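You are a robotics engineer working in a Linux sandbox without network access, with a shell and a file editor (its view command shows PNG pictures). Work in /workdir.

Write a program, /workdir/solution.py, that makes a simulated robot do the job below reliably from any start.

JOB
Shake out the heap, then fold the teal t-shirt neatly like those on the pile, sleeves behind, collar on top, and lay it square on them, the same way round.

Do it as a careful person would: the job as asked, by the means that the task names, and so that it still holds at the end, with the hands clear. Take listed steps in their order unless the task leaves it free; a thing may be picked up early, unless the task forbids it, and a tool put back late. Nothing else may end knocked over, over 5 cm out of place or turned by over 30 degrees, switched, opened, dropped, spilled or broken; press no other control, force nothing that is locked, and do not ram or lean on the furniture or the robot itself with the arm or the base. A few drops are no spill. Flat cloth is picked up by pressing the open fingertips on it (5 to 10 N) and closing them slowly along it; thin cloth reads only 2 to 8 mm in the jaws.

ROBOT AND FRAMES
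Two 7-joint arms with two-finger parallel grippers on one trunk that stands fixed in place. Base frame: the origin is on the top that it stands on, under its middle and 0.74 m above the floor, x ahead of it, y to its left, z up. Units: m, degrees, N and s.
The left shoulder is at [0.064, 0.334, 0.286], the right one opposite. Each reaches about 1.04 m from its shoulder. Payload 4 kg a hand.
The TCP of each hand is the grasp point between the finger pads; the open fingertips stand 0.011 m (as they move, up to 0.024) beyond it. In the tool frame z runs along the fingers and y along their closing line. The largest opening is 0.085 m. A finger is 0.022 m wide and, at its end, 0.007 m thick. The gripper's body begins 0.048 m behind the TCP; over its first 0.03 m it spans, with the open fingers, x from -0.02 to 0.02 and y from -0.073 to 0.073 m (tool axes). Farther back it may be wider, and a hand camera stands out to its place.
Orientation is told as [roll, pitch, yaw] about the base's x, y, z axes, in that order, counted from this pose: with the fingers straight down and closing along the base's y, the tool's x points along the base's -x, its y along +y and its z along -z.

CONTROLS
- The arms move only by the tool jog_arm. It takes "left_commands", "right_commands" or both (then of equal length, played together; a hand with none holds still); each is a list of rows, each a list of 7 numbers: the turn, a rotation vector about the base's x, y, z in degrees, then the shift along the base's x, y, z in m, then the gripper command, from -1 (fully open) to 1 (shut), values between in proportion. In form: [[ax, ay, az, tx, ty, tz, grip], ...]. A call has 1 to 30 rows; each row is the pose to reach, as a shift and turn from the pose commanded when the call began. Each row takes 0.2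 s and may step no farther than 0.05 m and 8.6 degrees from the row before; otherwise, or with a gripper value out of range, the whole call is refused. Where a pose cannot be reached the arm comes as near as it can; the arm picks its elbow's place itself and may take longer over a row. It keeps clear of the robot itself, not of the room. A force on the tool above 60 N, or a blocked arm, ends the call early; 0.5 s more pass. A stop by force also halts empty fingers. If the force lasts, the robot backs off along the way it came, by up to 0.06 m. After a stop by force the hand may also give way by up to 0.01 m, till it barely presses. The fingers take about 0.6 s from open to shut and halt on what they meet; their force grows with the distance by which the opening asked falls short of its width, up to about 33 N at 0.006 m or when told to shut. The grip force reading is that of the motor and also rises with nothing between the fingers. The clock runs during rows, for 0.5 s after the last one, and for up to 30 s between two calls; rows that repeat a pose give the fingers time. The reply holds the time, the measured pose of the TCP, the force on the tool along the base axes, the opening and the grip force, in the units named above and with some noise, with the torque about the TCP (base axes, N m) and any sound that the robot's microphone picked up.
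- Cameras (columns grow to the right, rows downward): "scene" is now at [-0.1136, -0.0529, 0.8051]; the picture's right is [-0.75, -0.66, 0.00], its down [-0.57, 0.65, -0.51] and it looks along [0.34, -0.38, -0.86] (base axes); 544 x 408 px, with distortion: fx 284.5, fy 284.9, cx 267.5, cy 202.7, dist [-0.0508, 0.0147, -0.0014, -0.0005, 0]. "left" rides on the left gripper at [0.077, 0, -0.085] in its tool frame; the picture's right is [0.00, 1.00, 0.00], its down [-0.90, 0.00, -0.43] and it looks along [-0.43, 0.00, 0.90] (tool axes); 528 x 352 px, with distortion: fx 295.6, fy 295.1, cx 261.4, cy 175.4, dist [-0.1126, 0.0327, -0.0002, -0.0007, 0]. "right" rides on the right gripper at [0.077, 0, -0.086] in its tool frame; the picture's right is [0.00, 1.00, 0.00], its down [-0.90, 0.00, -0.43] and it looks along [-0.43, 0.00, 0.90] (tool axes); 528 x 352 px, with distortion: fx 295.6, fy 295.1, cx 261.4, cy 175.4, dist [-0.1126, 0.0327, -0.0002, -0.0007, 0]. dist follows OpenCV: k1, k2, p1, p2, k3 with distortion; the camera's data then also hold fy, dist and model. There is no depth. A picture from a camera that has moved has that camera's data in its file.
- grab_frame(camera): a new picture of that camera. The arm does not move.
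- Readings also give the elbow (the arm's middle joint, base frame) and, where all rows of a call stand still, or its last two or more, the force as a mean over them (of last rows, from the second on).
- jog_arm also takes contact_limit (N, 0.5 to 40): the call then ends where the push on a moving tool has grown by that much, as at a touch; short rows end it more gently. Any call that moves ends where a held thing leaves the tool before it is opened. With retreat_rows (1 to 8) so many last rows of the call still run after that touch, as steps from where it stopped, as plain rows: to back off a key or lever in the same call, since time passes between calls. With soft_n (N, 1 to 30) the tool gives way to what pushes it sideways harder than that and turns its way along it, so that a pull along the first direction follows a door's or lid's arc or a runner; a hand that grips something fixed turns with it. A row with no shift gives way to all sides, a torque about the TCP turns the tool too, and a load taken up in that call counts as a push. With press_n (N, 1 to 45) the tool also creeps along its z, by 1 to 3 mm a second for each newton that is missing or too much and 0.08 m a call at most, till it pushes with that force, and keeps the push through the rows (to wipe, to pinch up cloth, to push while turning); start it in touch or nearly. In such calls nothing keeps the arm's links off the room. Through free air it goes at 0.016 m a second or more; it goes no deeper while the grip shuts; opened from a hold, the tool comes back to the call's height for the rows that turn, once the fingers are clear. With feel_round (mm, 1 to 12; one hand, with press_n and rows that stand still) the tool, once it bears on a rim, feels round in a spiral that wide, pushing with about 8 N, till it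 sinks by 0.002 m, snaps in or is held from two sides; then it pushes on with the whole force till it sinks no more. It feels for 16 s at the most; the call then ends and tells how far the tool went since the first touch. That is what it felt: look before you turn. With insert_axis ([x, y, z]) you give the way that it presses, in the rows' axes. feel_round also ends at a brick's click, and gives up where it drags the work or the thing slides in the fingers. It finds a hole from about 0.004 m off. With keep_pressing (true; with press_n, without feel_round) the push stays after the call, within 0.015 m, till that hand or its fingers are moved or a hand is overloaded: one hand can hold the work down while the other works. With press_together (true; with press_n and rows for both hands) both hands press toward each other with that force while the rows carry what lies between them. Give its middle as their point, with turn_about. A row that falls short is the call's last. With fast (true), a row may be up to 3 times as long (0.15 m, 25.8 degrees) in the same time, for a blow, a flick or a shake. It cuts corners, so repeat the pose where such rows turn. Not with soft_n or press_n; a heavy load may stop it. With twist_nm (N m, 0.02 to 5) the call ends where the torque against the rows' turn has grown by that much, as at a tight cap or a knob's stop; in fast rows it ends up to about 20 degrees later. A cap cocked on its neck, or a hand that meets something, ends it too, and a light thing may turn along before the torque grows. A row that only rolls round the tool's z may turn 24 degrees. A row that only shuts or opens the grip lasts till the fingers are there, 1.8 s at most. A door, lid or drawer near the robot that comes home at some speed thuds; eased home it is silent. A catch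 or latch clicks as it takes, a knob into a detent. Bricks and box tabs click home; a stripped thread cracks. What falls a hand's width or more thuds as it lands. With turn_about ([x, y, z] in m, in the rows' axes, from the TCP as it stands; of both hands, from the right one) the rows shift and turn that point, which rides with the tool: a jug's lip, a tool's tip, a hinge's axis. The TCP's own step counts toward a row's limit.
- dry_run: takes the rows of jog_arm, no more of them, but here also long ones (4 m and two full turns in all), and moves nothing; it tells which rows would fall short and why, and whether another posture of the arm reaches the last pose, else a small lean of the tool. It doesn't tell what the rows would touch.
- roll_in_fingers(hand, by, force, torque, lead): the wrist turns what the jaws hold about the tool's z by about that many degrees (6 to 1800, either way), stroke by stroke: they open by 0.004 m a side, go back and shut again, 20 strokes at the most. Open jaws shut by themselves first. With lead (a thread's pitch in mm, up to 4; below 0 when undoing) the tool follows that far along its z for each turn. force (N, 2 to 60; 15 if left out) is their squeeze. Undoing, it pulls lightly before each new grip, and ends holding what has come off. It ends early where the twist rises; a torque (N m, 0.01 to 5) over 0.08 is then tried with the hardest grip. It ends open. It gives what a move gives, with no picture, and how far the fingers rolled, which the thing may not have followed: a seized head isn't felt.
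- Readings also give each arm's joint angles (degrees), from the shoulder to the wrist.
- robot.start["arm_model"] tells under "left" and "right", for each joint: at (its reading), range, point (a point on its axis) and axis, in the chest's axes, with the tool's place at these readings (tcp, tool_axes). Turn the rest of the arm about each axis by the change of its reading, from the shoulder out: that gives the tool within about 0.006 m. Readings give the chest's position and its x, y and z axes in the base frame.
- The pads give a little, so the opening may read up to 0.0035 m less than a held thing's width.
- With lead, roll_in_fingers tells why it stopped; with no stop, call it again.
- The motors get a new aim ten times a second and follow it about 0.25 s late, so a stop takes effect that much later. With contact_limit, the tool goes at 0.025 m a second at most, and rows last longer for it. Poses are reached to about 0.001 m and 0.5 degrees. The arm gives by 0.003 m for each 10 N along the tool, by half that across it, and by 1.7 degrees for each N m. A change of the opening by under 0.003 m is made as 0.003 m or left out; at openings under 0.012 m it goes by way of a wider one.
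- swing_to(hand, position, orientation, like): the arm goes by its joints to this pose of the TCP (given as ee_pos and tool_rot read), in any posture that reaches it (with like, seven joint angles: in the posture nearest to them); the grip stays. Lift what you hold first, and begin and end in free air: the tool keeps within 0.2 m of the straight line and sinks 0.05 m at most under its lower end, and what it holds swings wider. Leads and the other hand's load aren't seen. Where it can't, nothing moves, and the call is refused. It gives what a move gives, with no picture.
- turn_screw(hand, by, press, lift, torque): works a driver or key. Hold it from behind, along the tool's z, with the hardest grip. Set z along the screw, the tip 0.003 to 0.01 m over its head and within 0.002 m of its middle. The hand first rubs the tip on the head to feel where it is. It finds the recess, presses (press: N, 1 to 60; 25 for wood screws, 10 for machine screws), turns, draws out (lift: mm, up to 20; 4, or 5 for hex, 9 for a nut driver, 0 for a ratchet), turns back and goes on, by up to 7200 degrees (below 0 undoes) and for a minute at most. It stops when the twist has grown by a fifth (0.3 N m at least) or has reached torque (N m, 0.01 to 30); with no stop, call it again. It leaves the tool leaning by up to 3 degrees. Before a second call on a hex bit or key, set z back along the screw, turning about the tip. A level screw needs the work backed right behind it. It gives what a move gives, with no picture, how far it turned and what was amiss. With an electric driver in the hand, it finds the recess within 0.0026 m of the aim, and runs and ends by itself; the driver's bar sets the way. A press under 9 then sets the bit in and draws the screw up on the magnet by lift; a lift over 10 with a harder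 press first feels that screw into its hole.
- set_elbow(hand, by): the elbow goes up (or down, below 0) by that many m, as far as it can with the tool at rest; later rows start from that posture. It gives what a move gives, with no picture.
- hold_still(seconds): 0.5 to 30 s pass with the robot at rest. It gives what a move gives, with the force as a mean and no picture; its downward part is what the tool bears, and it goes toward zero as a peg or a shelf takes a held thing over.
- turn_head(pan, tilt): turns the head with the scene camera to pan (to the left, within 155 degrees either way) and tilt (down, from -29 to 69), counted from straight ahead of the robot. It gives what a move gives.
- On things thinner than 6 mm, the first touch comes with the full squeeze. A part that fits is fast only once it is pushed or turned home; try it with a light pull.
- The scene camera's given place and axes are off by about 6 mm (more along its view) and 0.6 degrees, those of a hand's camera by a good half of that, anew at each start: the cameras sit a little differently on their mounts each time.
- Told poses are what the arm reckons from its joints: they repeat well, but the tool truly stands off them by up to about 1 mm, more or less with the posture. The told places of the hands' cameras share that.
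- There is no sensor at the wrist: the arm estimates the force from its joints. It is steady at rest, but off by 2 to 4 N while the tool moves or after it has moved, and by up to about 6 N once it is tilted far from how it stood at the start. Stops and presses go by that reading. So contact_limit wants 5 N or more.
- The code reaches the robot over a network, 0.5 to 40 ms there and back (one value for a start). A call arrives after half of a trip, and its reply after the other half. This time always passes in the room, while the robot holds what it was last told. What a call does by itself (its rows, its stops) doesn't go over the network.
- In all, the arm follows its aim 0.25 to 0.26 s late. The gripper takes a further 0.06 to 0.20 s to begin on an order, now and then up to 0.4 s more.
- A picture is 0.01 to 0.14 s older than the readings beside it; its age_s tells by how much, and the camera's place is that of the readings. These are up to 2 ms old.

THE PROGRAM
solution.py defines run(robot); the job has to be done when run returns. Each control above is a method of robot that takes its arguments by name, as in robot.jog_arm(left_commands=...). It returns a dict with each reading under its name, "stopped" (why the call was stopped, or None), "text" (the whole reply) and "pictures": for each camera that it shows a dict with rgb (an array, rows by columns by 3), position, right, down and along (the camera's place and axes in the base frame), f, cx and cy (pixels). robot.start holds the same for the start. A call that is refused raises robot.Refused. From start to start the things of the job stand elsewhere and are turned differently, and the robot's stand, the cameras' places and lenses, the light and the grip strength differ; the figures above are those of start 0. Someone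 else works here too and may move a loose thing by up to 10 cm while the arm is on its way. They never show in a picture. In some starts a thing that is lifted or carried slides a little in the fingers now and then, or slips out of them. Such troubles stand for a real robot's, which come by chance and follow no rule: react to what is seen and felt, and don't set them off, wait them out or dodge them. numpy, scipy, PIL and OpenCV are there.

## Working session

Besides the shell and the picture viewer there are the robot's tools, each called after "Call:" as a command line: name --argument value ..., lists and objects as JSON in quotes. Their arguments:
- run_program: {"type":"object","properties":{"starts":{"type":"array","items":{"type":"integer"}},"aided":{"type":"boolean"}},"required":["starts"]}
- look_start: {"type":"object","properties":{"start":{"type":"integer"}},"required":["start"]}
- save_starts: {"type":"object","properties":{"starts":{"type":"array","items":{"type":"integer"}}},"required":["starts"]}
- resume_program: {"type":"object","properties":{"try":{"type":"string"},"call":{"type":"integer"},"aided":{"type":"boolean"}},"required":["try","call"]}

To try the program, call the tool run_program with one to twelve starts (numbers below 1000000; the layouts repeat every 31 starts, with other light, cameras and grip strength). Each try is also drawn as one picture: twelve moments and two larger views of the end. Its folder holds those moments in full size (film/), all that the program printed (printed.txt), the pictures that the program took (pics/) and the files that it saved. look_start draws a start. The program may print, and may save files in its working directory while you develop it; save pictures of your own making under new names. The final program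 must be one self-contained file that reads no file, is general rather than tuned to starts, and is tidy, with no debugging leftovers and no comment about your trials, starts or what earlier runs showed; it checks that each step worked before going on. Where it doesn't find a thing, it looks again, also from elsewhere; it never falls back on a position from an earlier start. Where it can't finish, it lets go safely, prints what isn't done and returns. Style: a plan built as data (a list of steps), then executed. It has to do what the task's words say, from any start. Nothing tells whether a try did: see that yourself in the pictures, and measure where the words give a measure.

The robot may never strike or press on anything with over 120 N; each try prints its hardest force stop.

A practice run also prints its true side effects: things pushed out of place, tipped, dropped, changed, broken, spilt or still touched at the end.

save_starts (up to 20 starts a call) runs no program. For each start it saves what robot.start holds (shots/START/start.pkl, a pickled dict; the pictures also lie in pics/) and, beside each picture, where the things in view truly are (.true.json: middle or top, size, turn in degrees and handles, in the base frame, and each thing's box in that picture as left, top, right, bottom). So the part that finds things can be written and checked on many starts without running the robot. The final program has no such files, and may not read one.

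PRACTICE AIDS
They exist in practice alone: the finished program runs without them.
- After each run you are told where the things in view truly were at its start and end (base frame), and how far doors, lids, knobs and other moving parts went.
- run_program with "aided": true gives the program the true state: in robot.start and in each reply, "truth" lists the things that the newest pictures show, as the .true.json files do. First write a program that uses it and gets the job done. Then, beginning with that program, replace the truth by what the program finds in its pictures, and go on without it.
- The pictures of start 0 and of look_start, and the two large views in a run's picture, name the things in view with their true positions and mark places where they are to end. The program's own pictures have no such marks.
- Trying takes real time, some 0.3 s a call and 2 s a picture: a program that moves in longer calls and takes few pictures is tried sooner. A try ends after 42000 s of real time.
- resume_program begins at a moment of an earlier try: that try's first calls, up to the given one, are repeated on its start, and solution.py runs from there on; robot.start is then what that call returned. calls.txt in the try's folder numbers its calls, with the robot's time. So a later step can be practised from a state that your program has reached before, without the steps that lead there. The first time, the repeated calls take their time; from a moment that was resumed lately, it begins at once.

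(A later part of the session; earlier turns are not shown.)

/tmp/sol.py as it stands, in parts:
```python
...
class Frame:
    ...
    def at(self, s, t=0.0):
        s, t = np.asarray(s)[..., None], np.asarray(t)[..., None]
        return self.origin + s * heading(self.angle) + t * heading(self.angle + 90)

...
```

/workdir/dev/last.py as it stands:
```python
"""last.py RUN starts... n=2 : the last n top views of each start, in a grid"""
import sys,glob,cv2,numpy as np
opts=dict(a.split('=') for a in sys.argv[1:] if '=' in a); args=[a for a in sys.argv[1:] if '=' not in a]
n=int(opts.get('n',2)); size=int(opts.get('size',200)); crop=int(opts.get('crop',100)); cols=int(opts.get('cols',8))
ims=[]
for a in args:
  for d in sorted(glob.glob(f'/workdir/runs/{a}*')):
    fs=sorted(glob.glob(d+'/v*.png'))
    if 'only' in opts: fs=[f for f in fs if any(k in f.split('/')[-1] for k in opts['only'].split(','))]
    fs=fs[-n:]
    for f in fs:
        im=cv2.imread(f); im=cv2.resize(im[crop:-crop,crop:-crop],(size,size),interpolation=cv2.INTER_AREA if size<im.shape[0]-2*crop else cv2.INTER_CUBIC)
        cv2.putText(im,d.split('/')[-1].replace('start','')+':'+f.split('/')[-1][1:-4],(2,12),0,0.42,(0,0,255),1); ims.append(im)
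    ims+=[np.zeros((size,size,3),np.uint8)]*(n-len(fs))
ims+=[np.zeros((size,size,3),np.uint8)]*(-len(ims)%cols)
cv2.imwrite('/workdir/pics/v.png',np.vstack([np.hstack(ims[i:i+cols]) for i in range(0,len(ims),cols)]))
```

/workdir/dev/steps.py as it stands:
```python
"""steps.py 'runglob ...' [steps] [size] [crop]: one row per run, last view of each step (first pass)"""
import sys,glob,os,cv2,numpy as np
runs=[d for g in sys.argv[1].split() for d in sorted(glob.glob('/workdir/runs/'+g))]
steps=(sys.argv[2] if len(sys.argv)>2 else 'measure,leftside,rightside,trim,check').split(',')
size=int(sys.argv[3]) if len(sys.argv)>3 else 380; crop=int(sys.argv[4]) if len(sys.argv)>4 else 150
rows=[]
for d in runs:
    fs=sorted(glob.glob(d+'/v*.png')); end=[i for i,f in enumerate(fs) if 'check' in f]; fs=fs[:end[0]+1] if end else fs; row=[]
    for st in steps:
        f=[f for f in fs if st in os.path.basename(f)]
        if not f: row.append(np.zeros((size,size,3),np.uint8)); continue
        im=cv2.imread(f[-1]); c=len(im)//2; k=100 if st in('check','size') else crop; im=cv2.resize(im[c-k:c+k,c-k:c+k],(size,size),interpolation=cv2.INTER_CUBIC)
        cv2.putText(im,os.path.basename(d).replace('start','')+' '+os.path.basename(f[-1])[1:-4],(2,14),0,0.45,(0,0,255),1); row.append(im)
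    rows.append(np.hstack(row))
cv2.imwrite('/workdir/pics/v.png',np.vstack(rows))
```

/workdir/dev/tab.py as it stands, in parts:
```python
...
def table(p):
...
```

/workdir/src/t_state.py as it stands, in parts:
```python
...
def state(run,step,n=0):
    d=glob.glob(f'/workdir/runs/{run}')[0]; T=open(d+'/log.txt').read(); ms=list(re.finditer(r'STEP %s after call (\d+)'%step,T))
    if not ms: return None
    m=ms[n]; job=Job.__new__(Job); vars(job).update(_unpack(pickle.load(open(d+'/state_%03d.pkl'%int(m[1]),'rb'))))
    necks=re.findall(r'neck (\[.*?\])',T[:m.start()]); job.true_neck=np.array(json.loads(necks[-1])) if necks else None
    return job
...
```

View /workdir/pics/v.png

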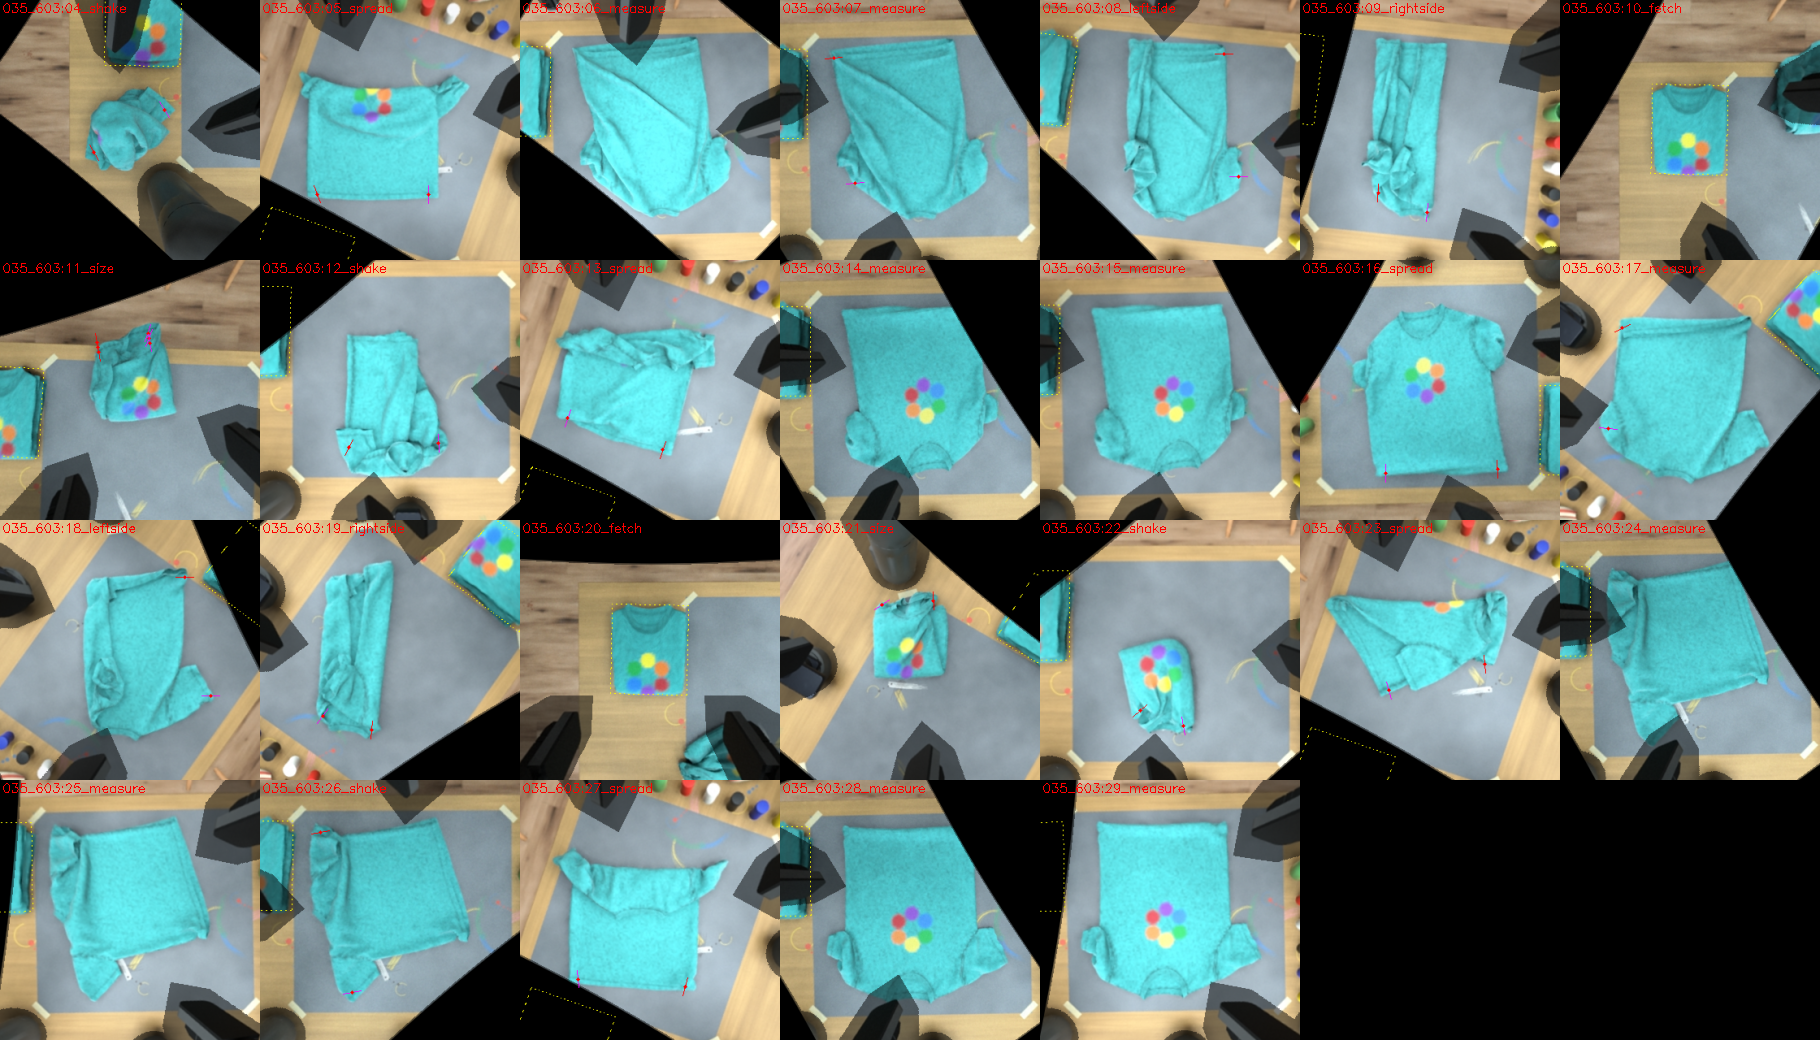

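```bash
cd /workdir; for d in runs/0[23]*; do s=${d##*start}; if [ $((s%31)) = 14 ]; then echo $d; grep -E "lays|RESULT|TROUBLE|outline" $d/log.txt | cut -c1-250 | head -8; fi; done; cd src; cat t_state.py; PYTHONPATH=.:../dev python3 -c "
from t_state import *
import glob
for r in ['035_start603']+[d.split('/')[-1] for d in glob.glob('/workdir/runs/02[89]*') if int(d.split('start')[1])%31==14]:
    j=state(r,'shake'); print(r,j.table, j.table.at(j.table.length/2*np.array([1,1,-1,-1]), j.table.width/2*np.array([1,-1,1,-1])).round(2))
"
```

```text
runs/022_start200
  40.6   213    lays {True: ([0.147, 0.132], -31.399, True, False, 14.502), False: ([0.621, -0.099], 158.601, False, False, 49.363), 'shaken': ([0.3, -0.151], 58.601, True, False, 8.254)} place [0.473, 0.385]
 176.0  1136    outline s -0.002 0.442 0.03:-117/91 0.06:-168/147 0.12:-223/216 0.18:-158/201 0.24:-157/157 0.30:-155/156 0.36:-151/153 0.40:-149/152
 206.6  1263    outline s -0.008 0.441 0.03:-124/93 0.06:-174/92 0.12:-218/96 0.18:-150/98 0.24:-152/98 0.30:-150/96 0.36:-146/92 0.40:-144/96
 241.0  1412    outline s -0.0 0.451 0.03:-62/93 0.06:-67/114 0.12:-69/109 0.18:-73/105 0.24:-75/99 0.30:-83/95 0.36:-83/91 0.40:-83/92
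 241.0  1412    outline s 0.001 0.45 0.03:-84/82 0.06:-89/92 0.12:-87/91 0.18:-86/90 0.24:-86/88 0.30:-90/88 0.36:-87/87 0.40:-85/92
 241.0  1412    outline s 0.001 0.45 0.03:-84/82 0.06:-89/92 0.12:-87/91 0.18:-86/90 0.24:-86/88 0.30:-90/88 0.36:-87/87 0.40:-85/92
 241.0  1412    outline s 0.0 0.45 0.03:-87/84 0.06:-91/90 0.12:-89/90 0.18:-87/89 0.24:-87/88 0.30:-90/88 0.36:-87/86 0.40:-84/93
 311.3  2182    RESULT (np.float64(0.01681213441774175), (np.float64(-0.002000000000000001), np.float64(-0.012000000000000014)), np.float64(-1.0), np.float32(0.17046215))
runs/023_start231
  40.3   275    lays {True: ([0.141, 0.009], -1.455, True, False, 14.499), False: ([0.623, 0.117], -151.455, False, False, 111.65), 'shaken': ([0.296, -0.155], 58.545, True, False, 8.269)} place [0.47, 0.381]
 194.2  1336    outline s -0.001 0.443 0.03:-111/92 0.06:-154/147 0.12:-211/202 0.18:-152/207 0.24:-152/155 0.30:-154/158 0.36:-159/152 0.40:-161/151
 221.5  1470    outline s 0.001 0.453 0.03:-104/60 0.06:-149/61 0.12:-211/66 0.18:-154/70 0.24:-150/72 0.30:-154/74 0.36:-158/78 0.40:-160/82
 252.5  1602    outline s -0.005 0.449 0.03:-68/64 0.06:-68/64 0.12:-66/72 0.18:-66/74 0.24:-70/76 0.30:-78/77 0.36:-90/80 0.40:-96/82
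 252.5  1602    outline s 0.001 0.448 0.03:-80/49 0.06:-82/51 0.12:-76/61 0.18:-73/68 0.24:-73/73 0.30:-76/78 0.36:-85/84 0.40:-89/88
 252.5  1602    outline s 0.001 0.448 0.03:-80/49 0.06:-82/51 0.12:-76/61 0.18:-73/68 0.24:-73/73 0.30:-76/78 0.36:-85/84 0.40:-89/88
 252.5  1602    outline s -0.0 0.452 0.03:-70/59 0.06:-72/60 0.12:-69/69 0.18:-68/72 0.24:-71/75 0.30:-76/77 0.36:-87/81 0.40:-94/83
 252.5  1603 TROUBLE the cloth lies where the hands cannot get at it -> None l w0.0852 g0 z0.456 F[0.7, 1.5, 0.0] r w0.0216 g0 z0.270 F[-0.7, 0.0, 0.3]
runs/024_start262
  99.8   311    lays {True: ([0.146, 0.011], -1.027, True, False, 14.103), False: ([0.627, 0.082], -161.027, False, False, 108.742), 'shaken': ([0.303, -0.152], 58.973, True, False, 8.767)} place [0.473, 0.385]
 241.3  1410    outline s -0.0 0.444 0.03:-114/103 0.06:-157/167 0.12:-221/232 0.18:-192/206 0.24:-154/158 0.30:-155/155 0.36:-156/154 0.40:-158/157
 269.5  1578    outline s -0.0 0.446 0.03:-113/83 0.06:-159/92 0.12:-221/79 0.18:-192/85 0.24:-155/87 0.30:-155/87 0.36:-157/89 0.40:-157/87
 299.3  1760    outline s -0.003 0.452 0.03:-69/89 0.06:-73/95 0.12:-73/81 0.18:-75/88 0.24:-75/89 0.30:-75/89 0.36:-77/91 0.40:-77/91
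 299.3  1760    outline s -0.0 0.455 0.03:-74/78 0.06:-79/89 0.12:-80/75 0.18:-82/80 0.24:-82/82 0.30:-82/82 0.36:-84/84 0.40:-84/84
 299.3  1760    outline s 0.0 0.455 0.03:-75/79 0.06:-81/88 0.12:-81/74 0.18:-82/80 0.24:-82/82 0.30:-82/82 0.36:-83/85 0.40:-83/85
 398.2  2829 TROUBLE I can't make out a folded shirt -> find l w0.0851 g0 z0.247 F[0.9, 0.2, -0.2] r w0.0300 g0 z0.270 F[-3.1, -0.1, -0.2]
 415.1  2843 TROUBLE I can't make out a folded shirt -> find l w0.0851 g0 z0.335 F[-0.5, 2.4, -0.1] r w0.0348 g0 z0.270 F[-2.0, -2.1, 0.1]
runs/028_start355
 101.6   221    lays {True: ([0.17, 0.171], -40.985, True, 0.43, 14.63), False: ([0.584, -0.177], 139.015, False, 0.43, 27.461), 'shaken': ([0.265, -0.091], 49.015, True, 0.29, 10.204)} place [0.473, 0.385]
 223.2  1342 TROUBLE a move was stopped (stopped in row 23 (right hand): the force on the tool passed its limit at 60 N (the readings are from after the stop); the commanded pose is now the measured one) -> None l w0.0299 g0 z0.045 F[-0.3, -0.7, -0.6
 352.2  2316 TROUBLE the shirt doesn't lie flat -> shake l w0.0848 g0 z0.452 F[0.2, -0.4, 0.8] r w0.0853 g0 z0.269 F[1.7, 0.1, 1.5]
 467.7  3101 TROUBLE it wasn't held by its hem -> shake l w0.0853 g0 z0.270 F[1.3, -1.1, 0.3] r w0.0853 g0 z0.456 F[2.7, -0.2, 0.8]
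 591.0  3646    outline s 0.0 0.424 0.03:-126/106 0.06:-173/185 0.12:-198/220 0.18:-157/200 0.24:-158/161 0.30:-158/158 0.36:-161/158 0.40:-161/154
 620.6  3739    outline s 0.002 0.439 0.03:-123/73 0.06:-176/73 0.12:-196/71 0.18:-155/71 0.24:-157/73 0.30:-157/79 0.36:-159/80 0.40:-159/84
 654.0  3835    outline s -0.001 0.439 0.03:-74/74 0.06:-72/74 0.12:-72/76 0.18:-76/74 0.24:-80/76 0.30:-85/82 0.36:-88/82 0.40:-88/86
 654.0  3835    outline s -0.0 0.44 0.03:-73/75 0.06:-71/75 0.12:-71/77 0.18:-75/76 0.24:-78/78 0.30:-82/84 0.36:-85/85 0.40:-85/89
runs/029_start386
 100.6   241    lays {True: ([0.084, 0.012], 8.821, True, 0.43, 19.209), False: ([0.481, -0.156], 128.821, False, 0.43, 37.047), 'shaken': ([0.307, 0.168], -61.179, True, 0.29, 9.298)} place [0.472, 0.384]
 235.7  1510    outline s -0.0 0.436 0.03:-114/88 0.06:-147/160 0.12:-195/224 0.18:-168/195 0.24:-148/152 0.30:-152/151 0.36:-151/150 0.40:-154/154
 270.4  1693    outline s 0.003 0.438 0.03:-111/65 0.06:-145/73 0.12:-192/71 0.18:-168/77 0.24:-147/76 0.30:-151/79 0.36:-151/85 0.40:-153/87
 300.1  1874    outline s 0.003 0.44 0.03:-66/68 0.06:-74/78 0.12:-80/76 0.18:-85/78 0.24:-86/77 0.30:-88/80 0.36:-88/84 0.40:-86/84
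 300.1  1874    outline s 0.0 0.439 0.03:-57/77 0.06:-65/87 0.12:-73/84 0.18:-78/84 0.24:-81/82 0.30:-84/84 0.36:-86/87 0.40:-84/86
 300.1  1874    outline s -0.0 0.438 0.03:-66/73 0.06:-74/79 0.12:-79/77 0.18:-83/80 0.24:-83/79 0.30:-84/84 0.36:-83/89 0.40:-81/91
 399.8  2921    RESULT (0.004, -0.004, 0.0, -1.0, 0.151)
runs/035_start603
 101.5   269    lays {True: ([0.128, 0.053], -1.071, True, 0.43, 17.813), False: ([0.484, -0.154], 128.929, False, 0.43, 54.721), 'shaken': ([0.33, 0.189], -71.071, True, 0.29, 9.752)} place [0.474, 0.386]
 242.7  1156    outline s -0.0 0.444 0.03:-108/64 0.06:-164/96 0.12:-189/152 0.18:-179/179 0.24:-149/137 0.30:-149/146 0.36:-146/157 0.40:-146/160
 273.1  1298    outline s 0.002 0.45 0.03:-105/61 0.06:-161/83 0.12:-185/84 0.18:-177/105 0.24:-149/97 0.30:-149/98 0.36:-147/95 0.40:-147/95
 306.1  1429    outline s 0.006 0.449 0.03:-47/66 0.06:-50/93 0.12:-54/99 0.18:-56/112 0.24:-62/100 0.30:-68/98 0.36:-76/94 0.40:-82/92
 306.1  1429    outline s -0.0 0.435 0.03:-82/47 0.06:-82/67 0.12:-81/99 0.18:-79/86 0.24:-81/82 0.30:-82/82 0.36:-86/85 0.40:-89/83
 306.1  1429    outline s 0.0 0.436 0.03:-79/47 0.06:-80/69 0.12:-80/100 0.18:-79/88 0.24:-81/82 0.30:-83/81 0.36:-87/83 0.40:-91/81
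 363.6  1821 TROUBLE it hasn't come out the size of those on the pile -> unfold l w0.0851 g0 z0.395 F[0.5, 1.0, 0.8] r w0.0218 g0 z0.270 F[0.0, 2.8, -3.3]
 392.1  1914 TROUBLE the right hand caught no cloth -> None l w0.0011 g37 z0.027 F[-0.1, 1.1, 6.3] r w0.0000 g27 z0.017 F[2.8, 1.3, -1.3]
"""helpers to load saved job states with the present source"""
import re,os
from t_lib import *
import dataclasses,t_lib
def _unpack(x):
    if isinstance(x,tuple) and x and isinstance(x[0],str) and x[0]=='DC':
        c=getattr(t_lib,x[1]); names={f.name for f in dataclasses.fields(c)}; return c(**{k:_unpack(x[2].get(k)) for k in names})
    if isinstance(x,tuple) and x and isinstance(x[0],str) and x[0]=='TV':
        p=Picture(x[1],BODY_BALLS[:1,:3],[0],False); p.clear=x[2].astype(np.float32); return TopView(p,_unpack(x[3]),x[4],x[5],x[6])
    if isinstance(x,dict): return {k:_unpack(v) for k,v in x.items()}
    if isinstance(x,list): return [_unpack(v) for v in x]
    return x
def state(run,step,n=0):
    d=glob.glob(f'/workdir/runs/{run}')[0]; T=open(d+'/log.txt').read(); ms=list(re.finditer(r'STEP %s after call (\d+)'%step,T))
    if not ms: return None
    m=ms[n]; job=Job.__new__(Job); vars(job).update(_unpack(pickle.load(open(d+'/state_%03d.pkl'%int(m[1]),'rb'))))
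    necks=re.findall(r'neck (\[.*?\])',T[:m.start()]); job.true_neck=np.array(json.loads(necks[-1])) if necks else None
    return job
def px(v,xy): return tuple(int(round((v.ticks[-1]-c)/v.cell)) for c in v.frame.of(xy)[::-1])
def grid(ims,cols):
    ims=ims+[np.zeros_like(ims[0])]*(-len(ims)%cols); cv2.imwrite('/workdir/pics/v.png',np.vstack([np.hstack(ims[i:i+cols]) for i in range(0,len(ims),cols)]))Traceback (most recent call last):
  File "<string>", line 2, in <module>
    from t_state import *
  File "/workdir/src/t_state.py", line 3, in <module>
    from t_lib import *
  File "/workdir/src/t_lib.py", line 2, in <module>
    from common import truth,loadpic,load
  File "/workdir/dev/common.py", line 1, in <module>
    import numpy as np, cv2, pickle, json
ModuleNotFoundError: No module named 'cv2'
```

View /workdir/runs/035_start603/film.png

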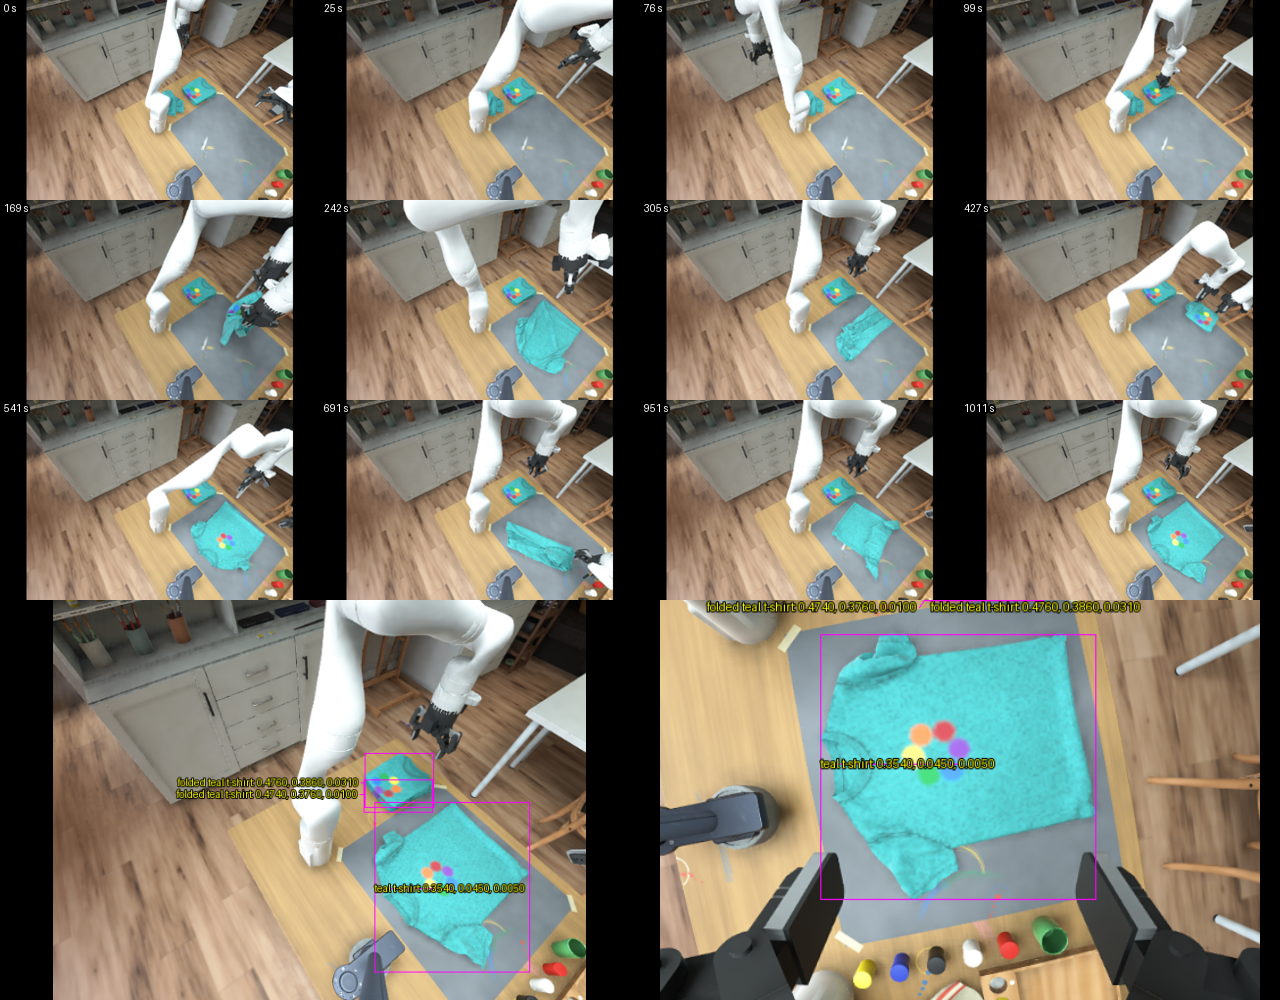

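```bash
cd /workdir/dev; python3 last.py 035_start605 n=28 size=260 crop=50 cols=7; cut -c1-200 ../runs/035_start605/log.txt | sed -n 15,110p | grep -v -E "shift|look"
```

```text
  92.0    73    pile [0.37, -0.095] -52.327 0.217 0.184 0.04
  92.0   143    lays {True: ([0.183, 0.089], -46.327, True, 0.41, 27.687), 'shaken': ([0.196, -0.229], 37.673, True, 0.29, 7.155)} place [0.37, -0.095]
  92.0   143 STEP shake after call 33
 108.6   164    route 7.3 l at [0.129, 0.197] yaw 309 lean 24/30 r at [0.162, -0.003] yaw 279 lean 6/30
 142.2   527    regrip l w0.0041 g11 z0.032 F[0.3, -1.7, -0.9] r w0.0037 g6 z0.026 F[1.0, -0.2, -0.1]
 142.2   527    pinched l w0.0041 g11 z0.032 F[0.3, -1.7, -0.9] r w0.0037 g6 z0.026 F[1.0, -0.2, -0.1]
 149.3   673    STOP jog_arm stopped in row 3 (left hand): the force on the tool changed by as much as was asked; the commanded pose now lies on the 
 152.4   743    STOP jog_arm stopped in row 4 (left hand): the force on the tool changed by as much as was asked; the commanded pose now lies on the 
 152.4   743    taut 0.454 l w0.0037 g10 z0.354 F[-0.1, -0.7, -0.2] r w0.0014 g0 z0.355 F[0.1, -0.8, -0.6]
 155.1   791 TROUBLE the shirt slipped out as it was shaken -> shake l w0.0037 g11 z0.355 F[-0.2, -1.0, 0.4] r w0.0000 g22 z0.355 F[-1.6, -0.8, 1.3]
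 158.6   854 STEP shake after call 51
 177.2   879    route 5.8 l at [0.078, 0.044] yaw 378 lean 12/30 r at [0.246, 0.007] yaw 348 lean 12/30
 202.5  1234    regrip l w0.0061 g15 z0.032 F[-0.5, -0.5, 7.5] r w0.0037 g27 z0.034 F[-1.2, 1.9, 2.4]
 202.5  1234    pinched l w0.0061 g15 z0.032 F[-0.5, -0.5, 7.5] r w0.0037 g27 z0.034 F[-1.2, 1.9, 2.4]
 210.3  1415    STOP jog_arm stopped in row 4 (left hand): the force on the tool changed by as much as was asked; the commanded pose now lies on the 
 211.7  1439    STOP jog_arm stopped in row 2 (left hand): the force on the tool changed by as much as was asked; the commanded pose now lies on the 
 214.2  1481    STOP jog_arm stopped in row 3 (right hand): the force on the tool changed by as much as was asked; the commanded pose now lies on the
 214.2  1481    taut 0.431 l w0.0048 g27 z0.354 F[2.1, -1.3, 0.5] r w0.0024 g27 z0.354 F[-3.0, 2.6, 0.5]
 222.8  1610 STEP spread after call 75
 231.2  1617    front up True
 231.2  1617    route 13.2 l at [0.139, -0.151] yaw 318 lean 18/35 r at [0.295, -0.247] yaw 138 lean 12/30
 254.9  1694    pinched l w0.0031 g27 z0.028 F[-1.2, 0.6, 6.6] r w0.0020 g27 z0.027 F[0.2, 0.5, 8.1]
 261.0  1846    elbow off left 0.316 twist -121 [-32.2, 47.1, -119.3, 81.5, 27.3, 87.2, 59.8]
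 263.9  1888    set_elbow left 0.064 [-37.8, 10.7, -64.8, 81.3, -24.6, 87.7, 109.7]
 265.4  1912    STOP jog_arm stopped in row 3 (right hand): the force on the tool changed by as much as was asked; the commanded pose now lies on the
 266.6  1930    STOP jog_arm stopped in row 2 (left hand): the force on the tool changed by as much as was asked; the commanded pose now lies on the 
 266.6  1930    taut 0.214 l w0.0027 g27 z0.470 F[-2.5, -3.2, 2.8] r w0.0017 g26 z0.472 F[3.6, 3.0, 0.4]
 280.5  2106 STEP measure after call 95
 294.3  2116 TROUBLE the shirt doesn't lie flat -> shake l w0.0853 g0 z0.270 F[-0.1, -1.9, 0.3] r w0.0853 g0 z0.455 F[-0.7, 0.7, -0.7]
 296.3  2118 STEP shake after call 103
 303.4  2123    route 2.7 l at [0.315, 0.099] yaw 240 lean 12/30 r at [0.187, -0.121] yaw 60 lean 6/30
 320.2  2198    pinched l w0.0027 g27 z0.027 F[-0.2, -0.8, 5.9] r w0.0037 g21 z0.027 F[-1.5, 0.7, 6.0]
 327.7  2305    STOP jog_arm stopped in row 4 (right hand): the force on the tool changed by as much as was asked; the commanded pose now lies on the
 329.4  2330    STOP jog_arm stopped in row 2 (left hand): the force on the tool changed by as much as was asked; the commanded pose now lies on the 
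 329.4  2330    taut 0.424 l w0.0027 g26 z0.433 F[2.4, -4.4, 1.2] r w0.0037 g20 z0.433 F[-3.8, 5.0, 1.3]
 337.9  2430 STEP spread after call 121
 348.6  2438    front up True
 348.6  2438    route 7.9 l at [0.17, -0.123] yaw 306 lean 18/22 r at [0.323, -0.271] yaw 126 lean 6/30
 376.0  2610    regrip l w0.0020 g27 z0.027 F[-0.6, 1.8, 7.1] r w0.0037 g27 z0.029 F[-0.3, -1.1, 2.5]
 376.0  2610    pinched l w0.0020 g27 z0.027 F[-0.6, 1.8, 7.1] r w0.0037 g27 z0.029 F[-0.3, -1.1, 2.5]
 384.4  2729    STOP jog_arm stopped in row 5 (right hand): the force on the tool changed by as much as was asked; the commanded pose now lies on the
 384.4  2729    elbow off right 0.16 twist -22 [-8.1, -21.7, -39.2, 86.2, -16.5, 108.6, 9.0]
 384.4  2729    taut 0.357 l w0.0020 g26 z0.473 F[-1.0, -2.3, -0.8] r w0.0031 g27 z0.474 F[3.2, 1.8, 0.1]
 387.0  2763    elbow off right 0.15 twist -22 [-7.5, -20.6, -40.3, 85.8, -16.0, 107.9, 7.6]
 393.6  2851 STEP measure after call 139
 398.9  2857    swing_to right 0.036 [-22.4, 31.1, -11.4, 100.3, -11.5, 74.5, 60.0]
 400.0  2858 TROUBLE the shirt doesn't lie flat -> shake l w0.0853 g0 z0.453 F[0.1, -0.4, 1.8] r w0.0303 g0 z0.175 F[1.2, 1.6, 1.7]
 401.9  2859 STEP shake after call 144
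 407.4  2865    route 1.4 l at [0.417, 0.069] yaw 235 lean 0/30 r at [0.239, -0.186] yaw 55 lean 12/30
 424.9  2941    pinched l w0.0037 g17 z0.027 F[0.5, -0.3, 5.6] r w0.0048 g27 z0.030 F[0.6, 1.0, 6.5]
 432.1  3049    STOP jog_arm stopped in row 3 (left hand): the force on the tool changed by as much as was asked; the commanded pose now lies on the 
 433.6  3066    STOP jog_arm stopped in row 2 (left hand): the force on the tool changed by as much as was asked; the commanded pose now lies on the 
 433.6  3066    taut 0.416 l w0.0037 g18 z0.432 F[4.6, -6.7, -1.6] r w0.0044 g27 z0.432 F[-3.3, 6.0, 1.6]
 442.9  3161 STEP spread after call 161
 453.3  3169    front up True
 453.3  3169    route 4.0 l at [0.202, -0.084] yaw 309 lean 0/11 r at [0.407, -0.263] yaw 129 lean 0/30
 474.1  3246 TROUBLE the left hand caught no cloth -> None l w0.0000 g22 z0.043 F[0.0, -1.0, 0.9] r w0.0037 g27 z0.026 F[1.0, 1.3, 6.9]
 477.2  3287 STEP spread after call 175
 485.6  3293    front up True
 485.6  3294    route 3.9 l at [0.209, -0.085] yaw 318 lean 0/11 r at [0.415, -0.267] yaw 128 lean 0/30
 511.9  3480    regrip l w0.0000 g22 z0.028 F[0.8, 0.1, 6.2] r w0.0041 g9 z0.028 F[0.3, 0.1, 1.6]
 511.9  3480 TROUBLE the left hand caught no cloth -> None l w0.0000 g22 z0.028 F[0.8, 0.1, 6.2] r w0.0041 g9 z0.028 F[0.3, 0.1, 1.6]
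 515.9  3520 STEP spread after call 190
 525.1  3527    front up True
 525.1  3527    route 3.9 l at [0.227, -0.07] yaw 307 lean 0/11 r at [0.426, -0.258] yaw 127 lean 0/30
```

View /workdir/pics/v.png

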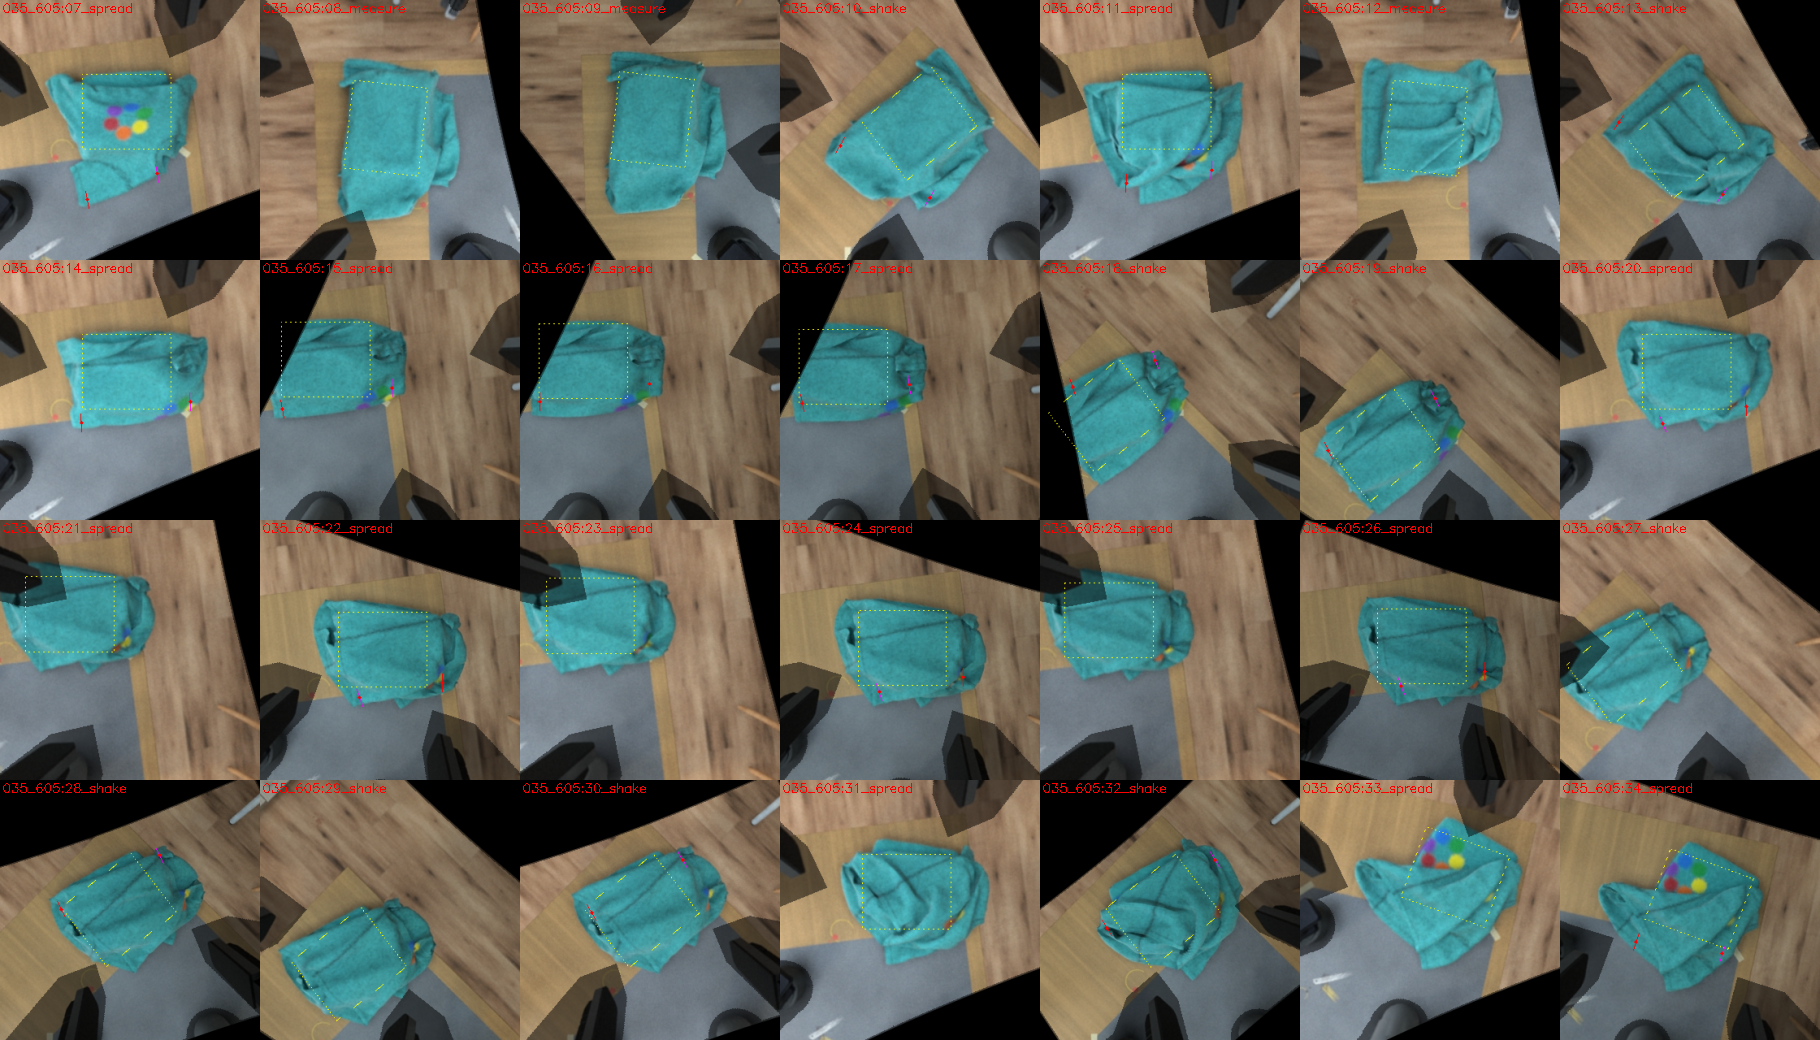

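```bash
cd /workdir/dev; python3 steps.py '035_start589 035_start591 035_start600 035_start607' measure,leftside,rightside,size,top,check 310 140; cut -c1-200 ../runs/035_start589/log.txt | sed -n '/STEP measure/,$p' | grep -v -E "shift|look"; cut -c1-200 ../runs/035_start591/log.txt | sed -n '/STEP measure/,$p' | grep -v -E "shift|look"
```

```text
 215.3  1137 STEP measure after call 65
 227.9  1148    outline s 0.0 0.442 0.03:-120/116 0.06:-186/171 0.12:-192/202 0.18:-159/193 0.24:-159/166 0.30:-160/162 0.36:-164/159 0.40:-167/156
 227.9  1148 STEP left side after call 72
 227.9  1148    route 0.3 r at [0.339, -0.377] yaw 319 lean 0/35 l at [0.133, -0.139] yaw 319 lean 0/35
 245.4  1208    pinched l w0.0030 g24 z0.026 F[-1.0, 1.6, 6.6] r w0.0023 g25 z0.028 F[-0.8, -0.9, 3.2]
 250.6  1290    elbow off left 0.138 twist -3 [0.3, 30.7, -51.6, 119.5, -18.2, 36.1, 9.0]
 267.0  1304    outline s -0.0 0.445 0.03:-123/79 0.06:-185/78 0.12:-192/75 0.18:-158/77 0.24:-159/78 0.30:-159/81 0.36:-163/81 0.40:-166/81
 267.0  1304 STEP right side after call 90
 267.0  1304    route 0.5 r at [0.59, -0.088] yaw 319 lean 0/37 l at [0.349, 0.087] yaw 319 lean 0/35
 282.5  1367    pinched l w0.0023 g25 z0.026 F[-0.3, 1.4, 7.5] r w0.0030 g24 z0.029 F[2.2, 3.0, 2.8]
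 287.8  1438    elbow off right 0.183 twist -19 [-65.6, 35.8, -62.8, 122.5, -9.2, 31.2, -22.8]
 298.7  1446    outline s 0.0 0.445 0.03:-73/80 0.06:-75/79 0.12:-77/77 0.18:-77/77 0.24:-77/79 0.30:-79/81 0.36:-82/81 0.40:-84/81
 298.7  1446 STEP trim after call 104
 298.7  1446    outline s -0.0 0.444 0.03:-78/76 0.06:-79/75 0.12:-80/74 0.18:-80/75 0.24:-79/77 0.30:-80/80 0.36:-82/81 0.40:-83/82
 298.7  1446 STEP half after call 104
 298.7  1446    outline s 0.0 0.445 0.03:-74/80 0.06:-76/78 0.12:-78/76 0.18:-78/76 0.24:-78/78 0.30:-79/81 0.36:-83/81 0.40:-84/81
 298.7  1447    route 19.9 r at [0.488, -0.334] yaw 379 lean 0/22 l at [0.572, -0.241] yaw 439 lean 24/35
 318.7  1508 TROUBLE the right hand caught no cloth -> None l w0.0034 g25 z0.030 F[-4.4, -0.5, 8.0] r w0.0000 g18 z0.028 F[-1.2, 2.3, 7.1]
 322.5  1568 STEP half after call 114
 322.5  1568    outline s 0.0 0.445 0.03:-74/80 0.06:-76/78 0.12:-78/76 0.18:-78/76 0.24:-78/78 0.30:-79/81 0.36:-83/81 0.40:-84/81
 322.5  1569    route 19.3 r at [0.483, -0.33] yaw 424 lean 12/12 l at [0.567, -0.237] yaw 439 lean 24/50
 337.7  1645    pinched l w0.0046 g24 z0.030 F[-2.3, -0.8, 8.3] r w0.0049 g16 z0.028 F[-1.7, -0.1, 6.9]
 342.0  1725    elbow off left 0.139 twist 60 [-0.7, 41.7, -40.2, 117.1, -18.0, 30.8, -49.7]
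 346.1  1805    elbow off left 0.202 twist 16 [-33.9, 40.5, -61.9, 130.7, -18.2, 44.3, -29.8]
 346.1  1805 STEP fetch after call 125
 353.8  1811    swing_to left 0.089 [-15.5, 27.9, -32.3, 131.4, -37.5, 54.6, -5.1]
 355.1  1812    box [0.244, -0.563] -142.672 0.218 0.183 sticks 0.0
 355.1  1812    pile [0.244, -0.563] -142.672 0.218 0.183 0.044
 355.1  1812    route 0.0 r at [0.129, -0.65] yaw -143 lean 25/25
 369.7  1825    box [0.363, -0.467] -142.972 0.218 0.184 sticks 0.0
 369.7  1825    pile [0.363, -0.467] -142.972 0.218 0.184 0.044
 369.7  1825 STEP size after call 134
 375.5  1830    box [0.242, -0.031] 138.416 0.242 0.168 sticks 0.001
 375.5  1831 STEP stack after call 137
 375.5  1831    route 14.7 r at [0.275, -0.146] yaw 243 lean 12/35 l at [0.355, -0.056] yaw 228 lean 26/47
 382.8  1836    swing_to left 0.041 [29.6, 39.3, -12.7, 83.5, -16.8, 68.5, 98.9]
 395.0  1947    pinched l w0.0076 g22 z0.033 F[0.4, 2.2, 6.9] r w0.0061 g25 z0.032 F[0.8, -1.6, 5.5]
 408.4  2187 STEP check after call 148
 415.9  2193    RESULT (0.015, 0.034, -0.004, -2.0, 0.134)
 423.4  2198    swing_to right 0.04 [-103.4, 27.4, -13.8, 115.1, -20.3, 58.8, -39.3]
 425.9  2200 STEP return after call 157
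 425.9  2200    route 0.0 r at [0.477, -0.381] yaw 37 lean 25/25
 441.6  2243 STEP clear after call 162
 446.4  2246 END
 229.8  1287 STEP measure after call 70
 233.8  1291    outline s -0.0 0.418 0.03:-128/102 0.06:-168/160 0.12:-214/200 0.18:-141/189 0.24:-138/140 0.30:-143/142 0.36:-153/145 0.40:-151/146
 233.8  1291 STEP left side after call 73
 233.8  1291    route 0.5 l at [0.417, 0.075] yaw -46 lean 0/35 r at [0.587, -0.16] yaw -46 lean 0/35
 254.1  1368    pinched l w0.0055 g6 z0.027 F[-0.9, -1.3, 7.0] r w0.0033 g29 z0.027 F[0.1, -1.7, 5.6]
 259.2  1440    elbow off right 0.131 twist -33 [-53.8, 29.2, -50.8, 117.6, -19.5, 28.7, -20.0]
 266.9  1444    swing_to right 0.088 [-44.7, 24.8, -36.7, 117.9, -34.6, 32.6, -5.5]
 268.2  1446    outline s 0.002 0.413 0.03:-128/75 0.06:-168/80 0.12:-214/78 0.18:-140/nan 0.24:-138/nan 0.30:-143/nan 0.36:-154/nan 0.40:-151/72
 268.2  1446 STEP right side after call 87
 268.2  1446    route 1.1 l at [0.131, -0.202] yaw -46 lean 6/35 r at [0.372, -0.354] yaw -46 lean 0/35
 285.2  1501    pinched l w0.0024 g22 z0.027 F[0.2, -0.5, 9.0] r w0.0040 g9 z0.027 F[-3.2, -1.7, 4.1]
 298.7  1618    outline s 0.015 0.407 0.03:-34/72 0.06:-38/80 0.12:-41/106 0.18:nan/nan 0.24:nan/nan 0.30:nan/nan 0.36:nan/nan 0.40:-63/70
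 298.7  1618 STEP trim after call 101
 298.7  1618    route 0.0 l at [0.366, 0.012] yaw -46 lean 0/35
 314.1  1716    STOP jog_arm stopped in row 5 (left hand): the held thing left the tool; the commanded pose is now the measured one
 314.1  1716    pinched l w0.0024 g29 z0.027 F[-2.2, -1.0, 1.8] r w0.0851 g0 z0.270 F[-2.8, -0.6, 2.3]
 328.3  1816    outline s 0.011 0.411 0.03:-45/56 0.06:-49/69 0.12:nan/97 0.18:nan/nan 0.24:nan/nan 0.30:nan/nan 0.36:nan/nan 0.40:-65/71
 328.3  1816 STEP half after call 113
 328.3  1816    outline s 0.0 0.398 0.03:-60/55 0.06:-62/57 0.12:nan/nan 0.18:nan/nan 0.24:nan/nan 0.30:nan/nan 0.36:-74/nan 0.40:nan/31
 328.3  1816    route 12.9 l at [0.295, 0.035] yaw 42 lean 24/35 r at [0.196, -0.02] yaw 42 lean 12/12
 332.8  1819    swing_to left 0.044 [18.9, 24.8, -16.8, 110.7, -20.9, 53.0, -62.9]
 344.4  1921    pinched l w0.0029 g29 z0.026 F[0.3, 0.1, 8.2] r w0.0033 g28 z0.028 F[-1.1, -2.1, 5.4]
 354.2  2117 STEP top after call 124
 362.0  2123 STEP stack after call 128
 362.0  2123    route 12.7 l at [0.341, -0.061] yaw 43 lean 31/52 r at [0.254, -0.143] yaw 43 lean 9/31
 366.6  2126    swing_to left 0.035 [28.5, 26.1, -12.7, 100.4, -25.0, 50.8, -67.4]
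 379.7  2196    pinched l w0.0064 g29 z0.071 F[1.0, 2.4, 5.7] r w0.0064 g29 z0.078 F[-1.7, -1.2, 7.3]
 388.9  2356 STEP check after call 139
 395.7  2362    RESULT (0.014, 0.012, -0.004, -1.0, 0.122)
 402.2  2367    swing_to right 0.036 [-17.1, 50.3, -11.0, 67.4, -10.6, 86.5, -37.1]
 404.4  2369    swing_to right 0.032 [-16.6, 44.7, -10.9, 58.9, -11.8, 99.9, -40.6]
 404.4  2369 STEP clear after call 148
 407.2  2371 END
```

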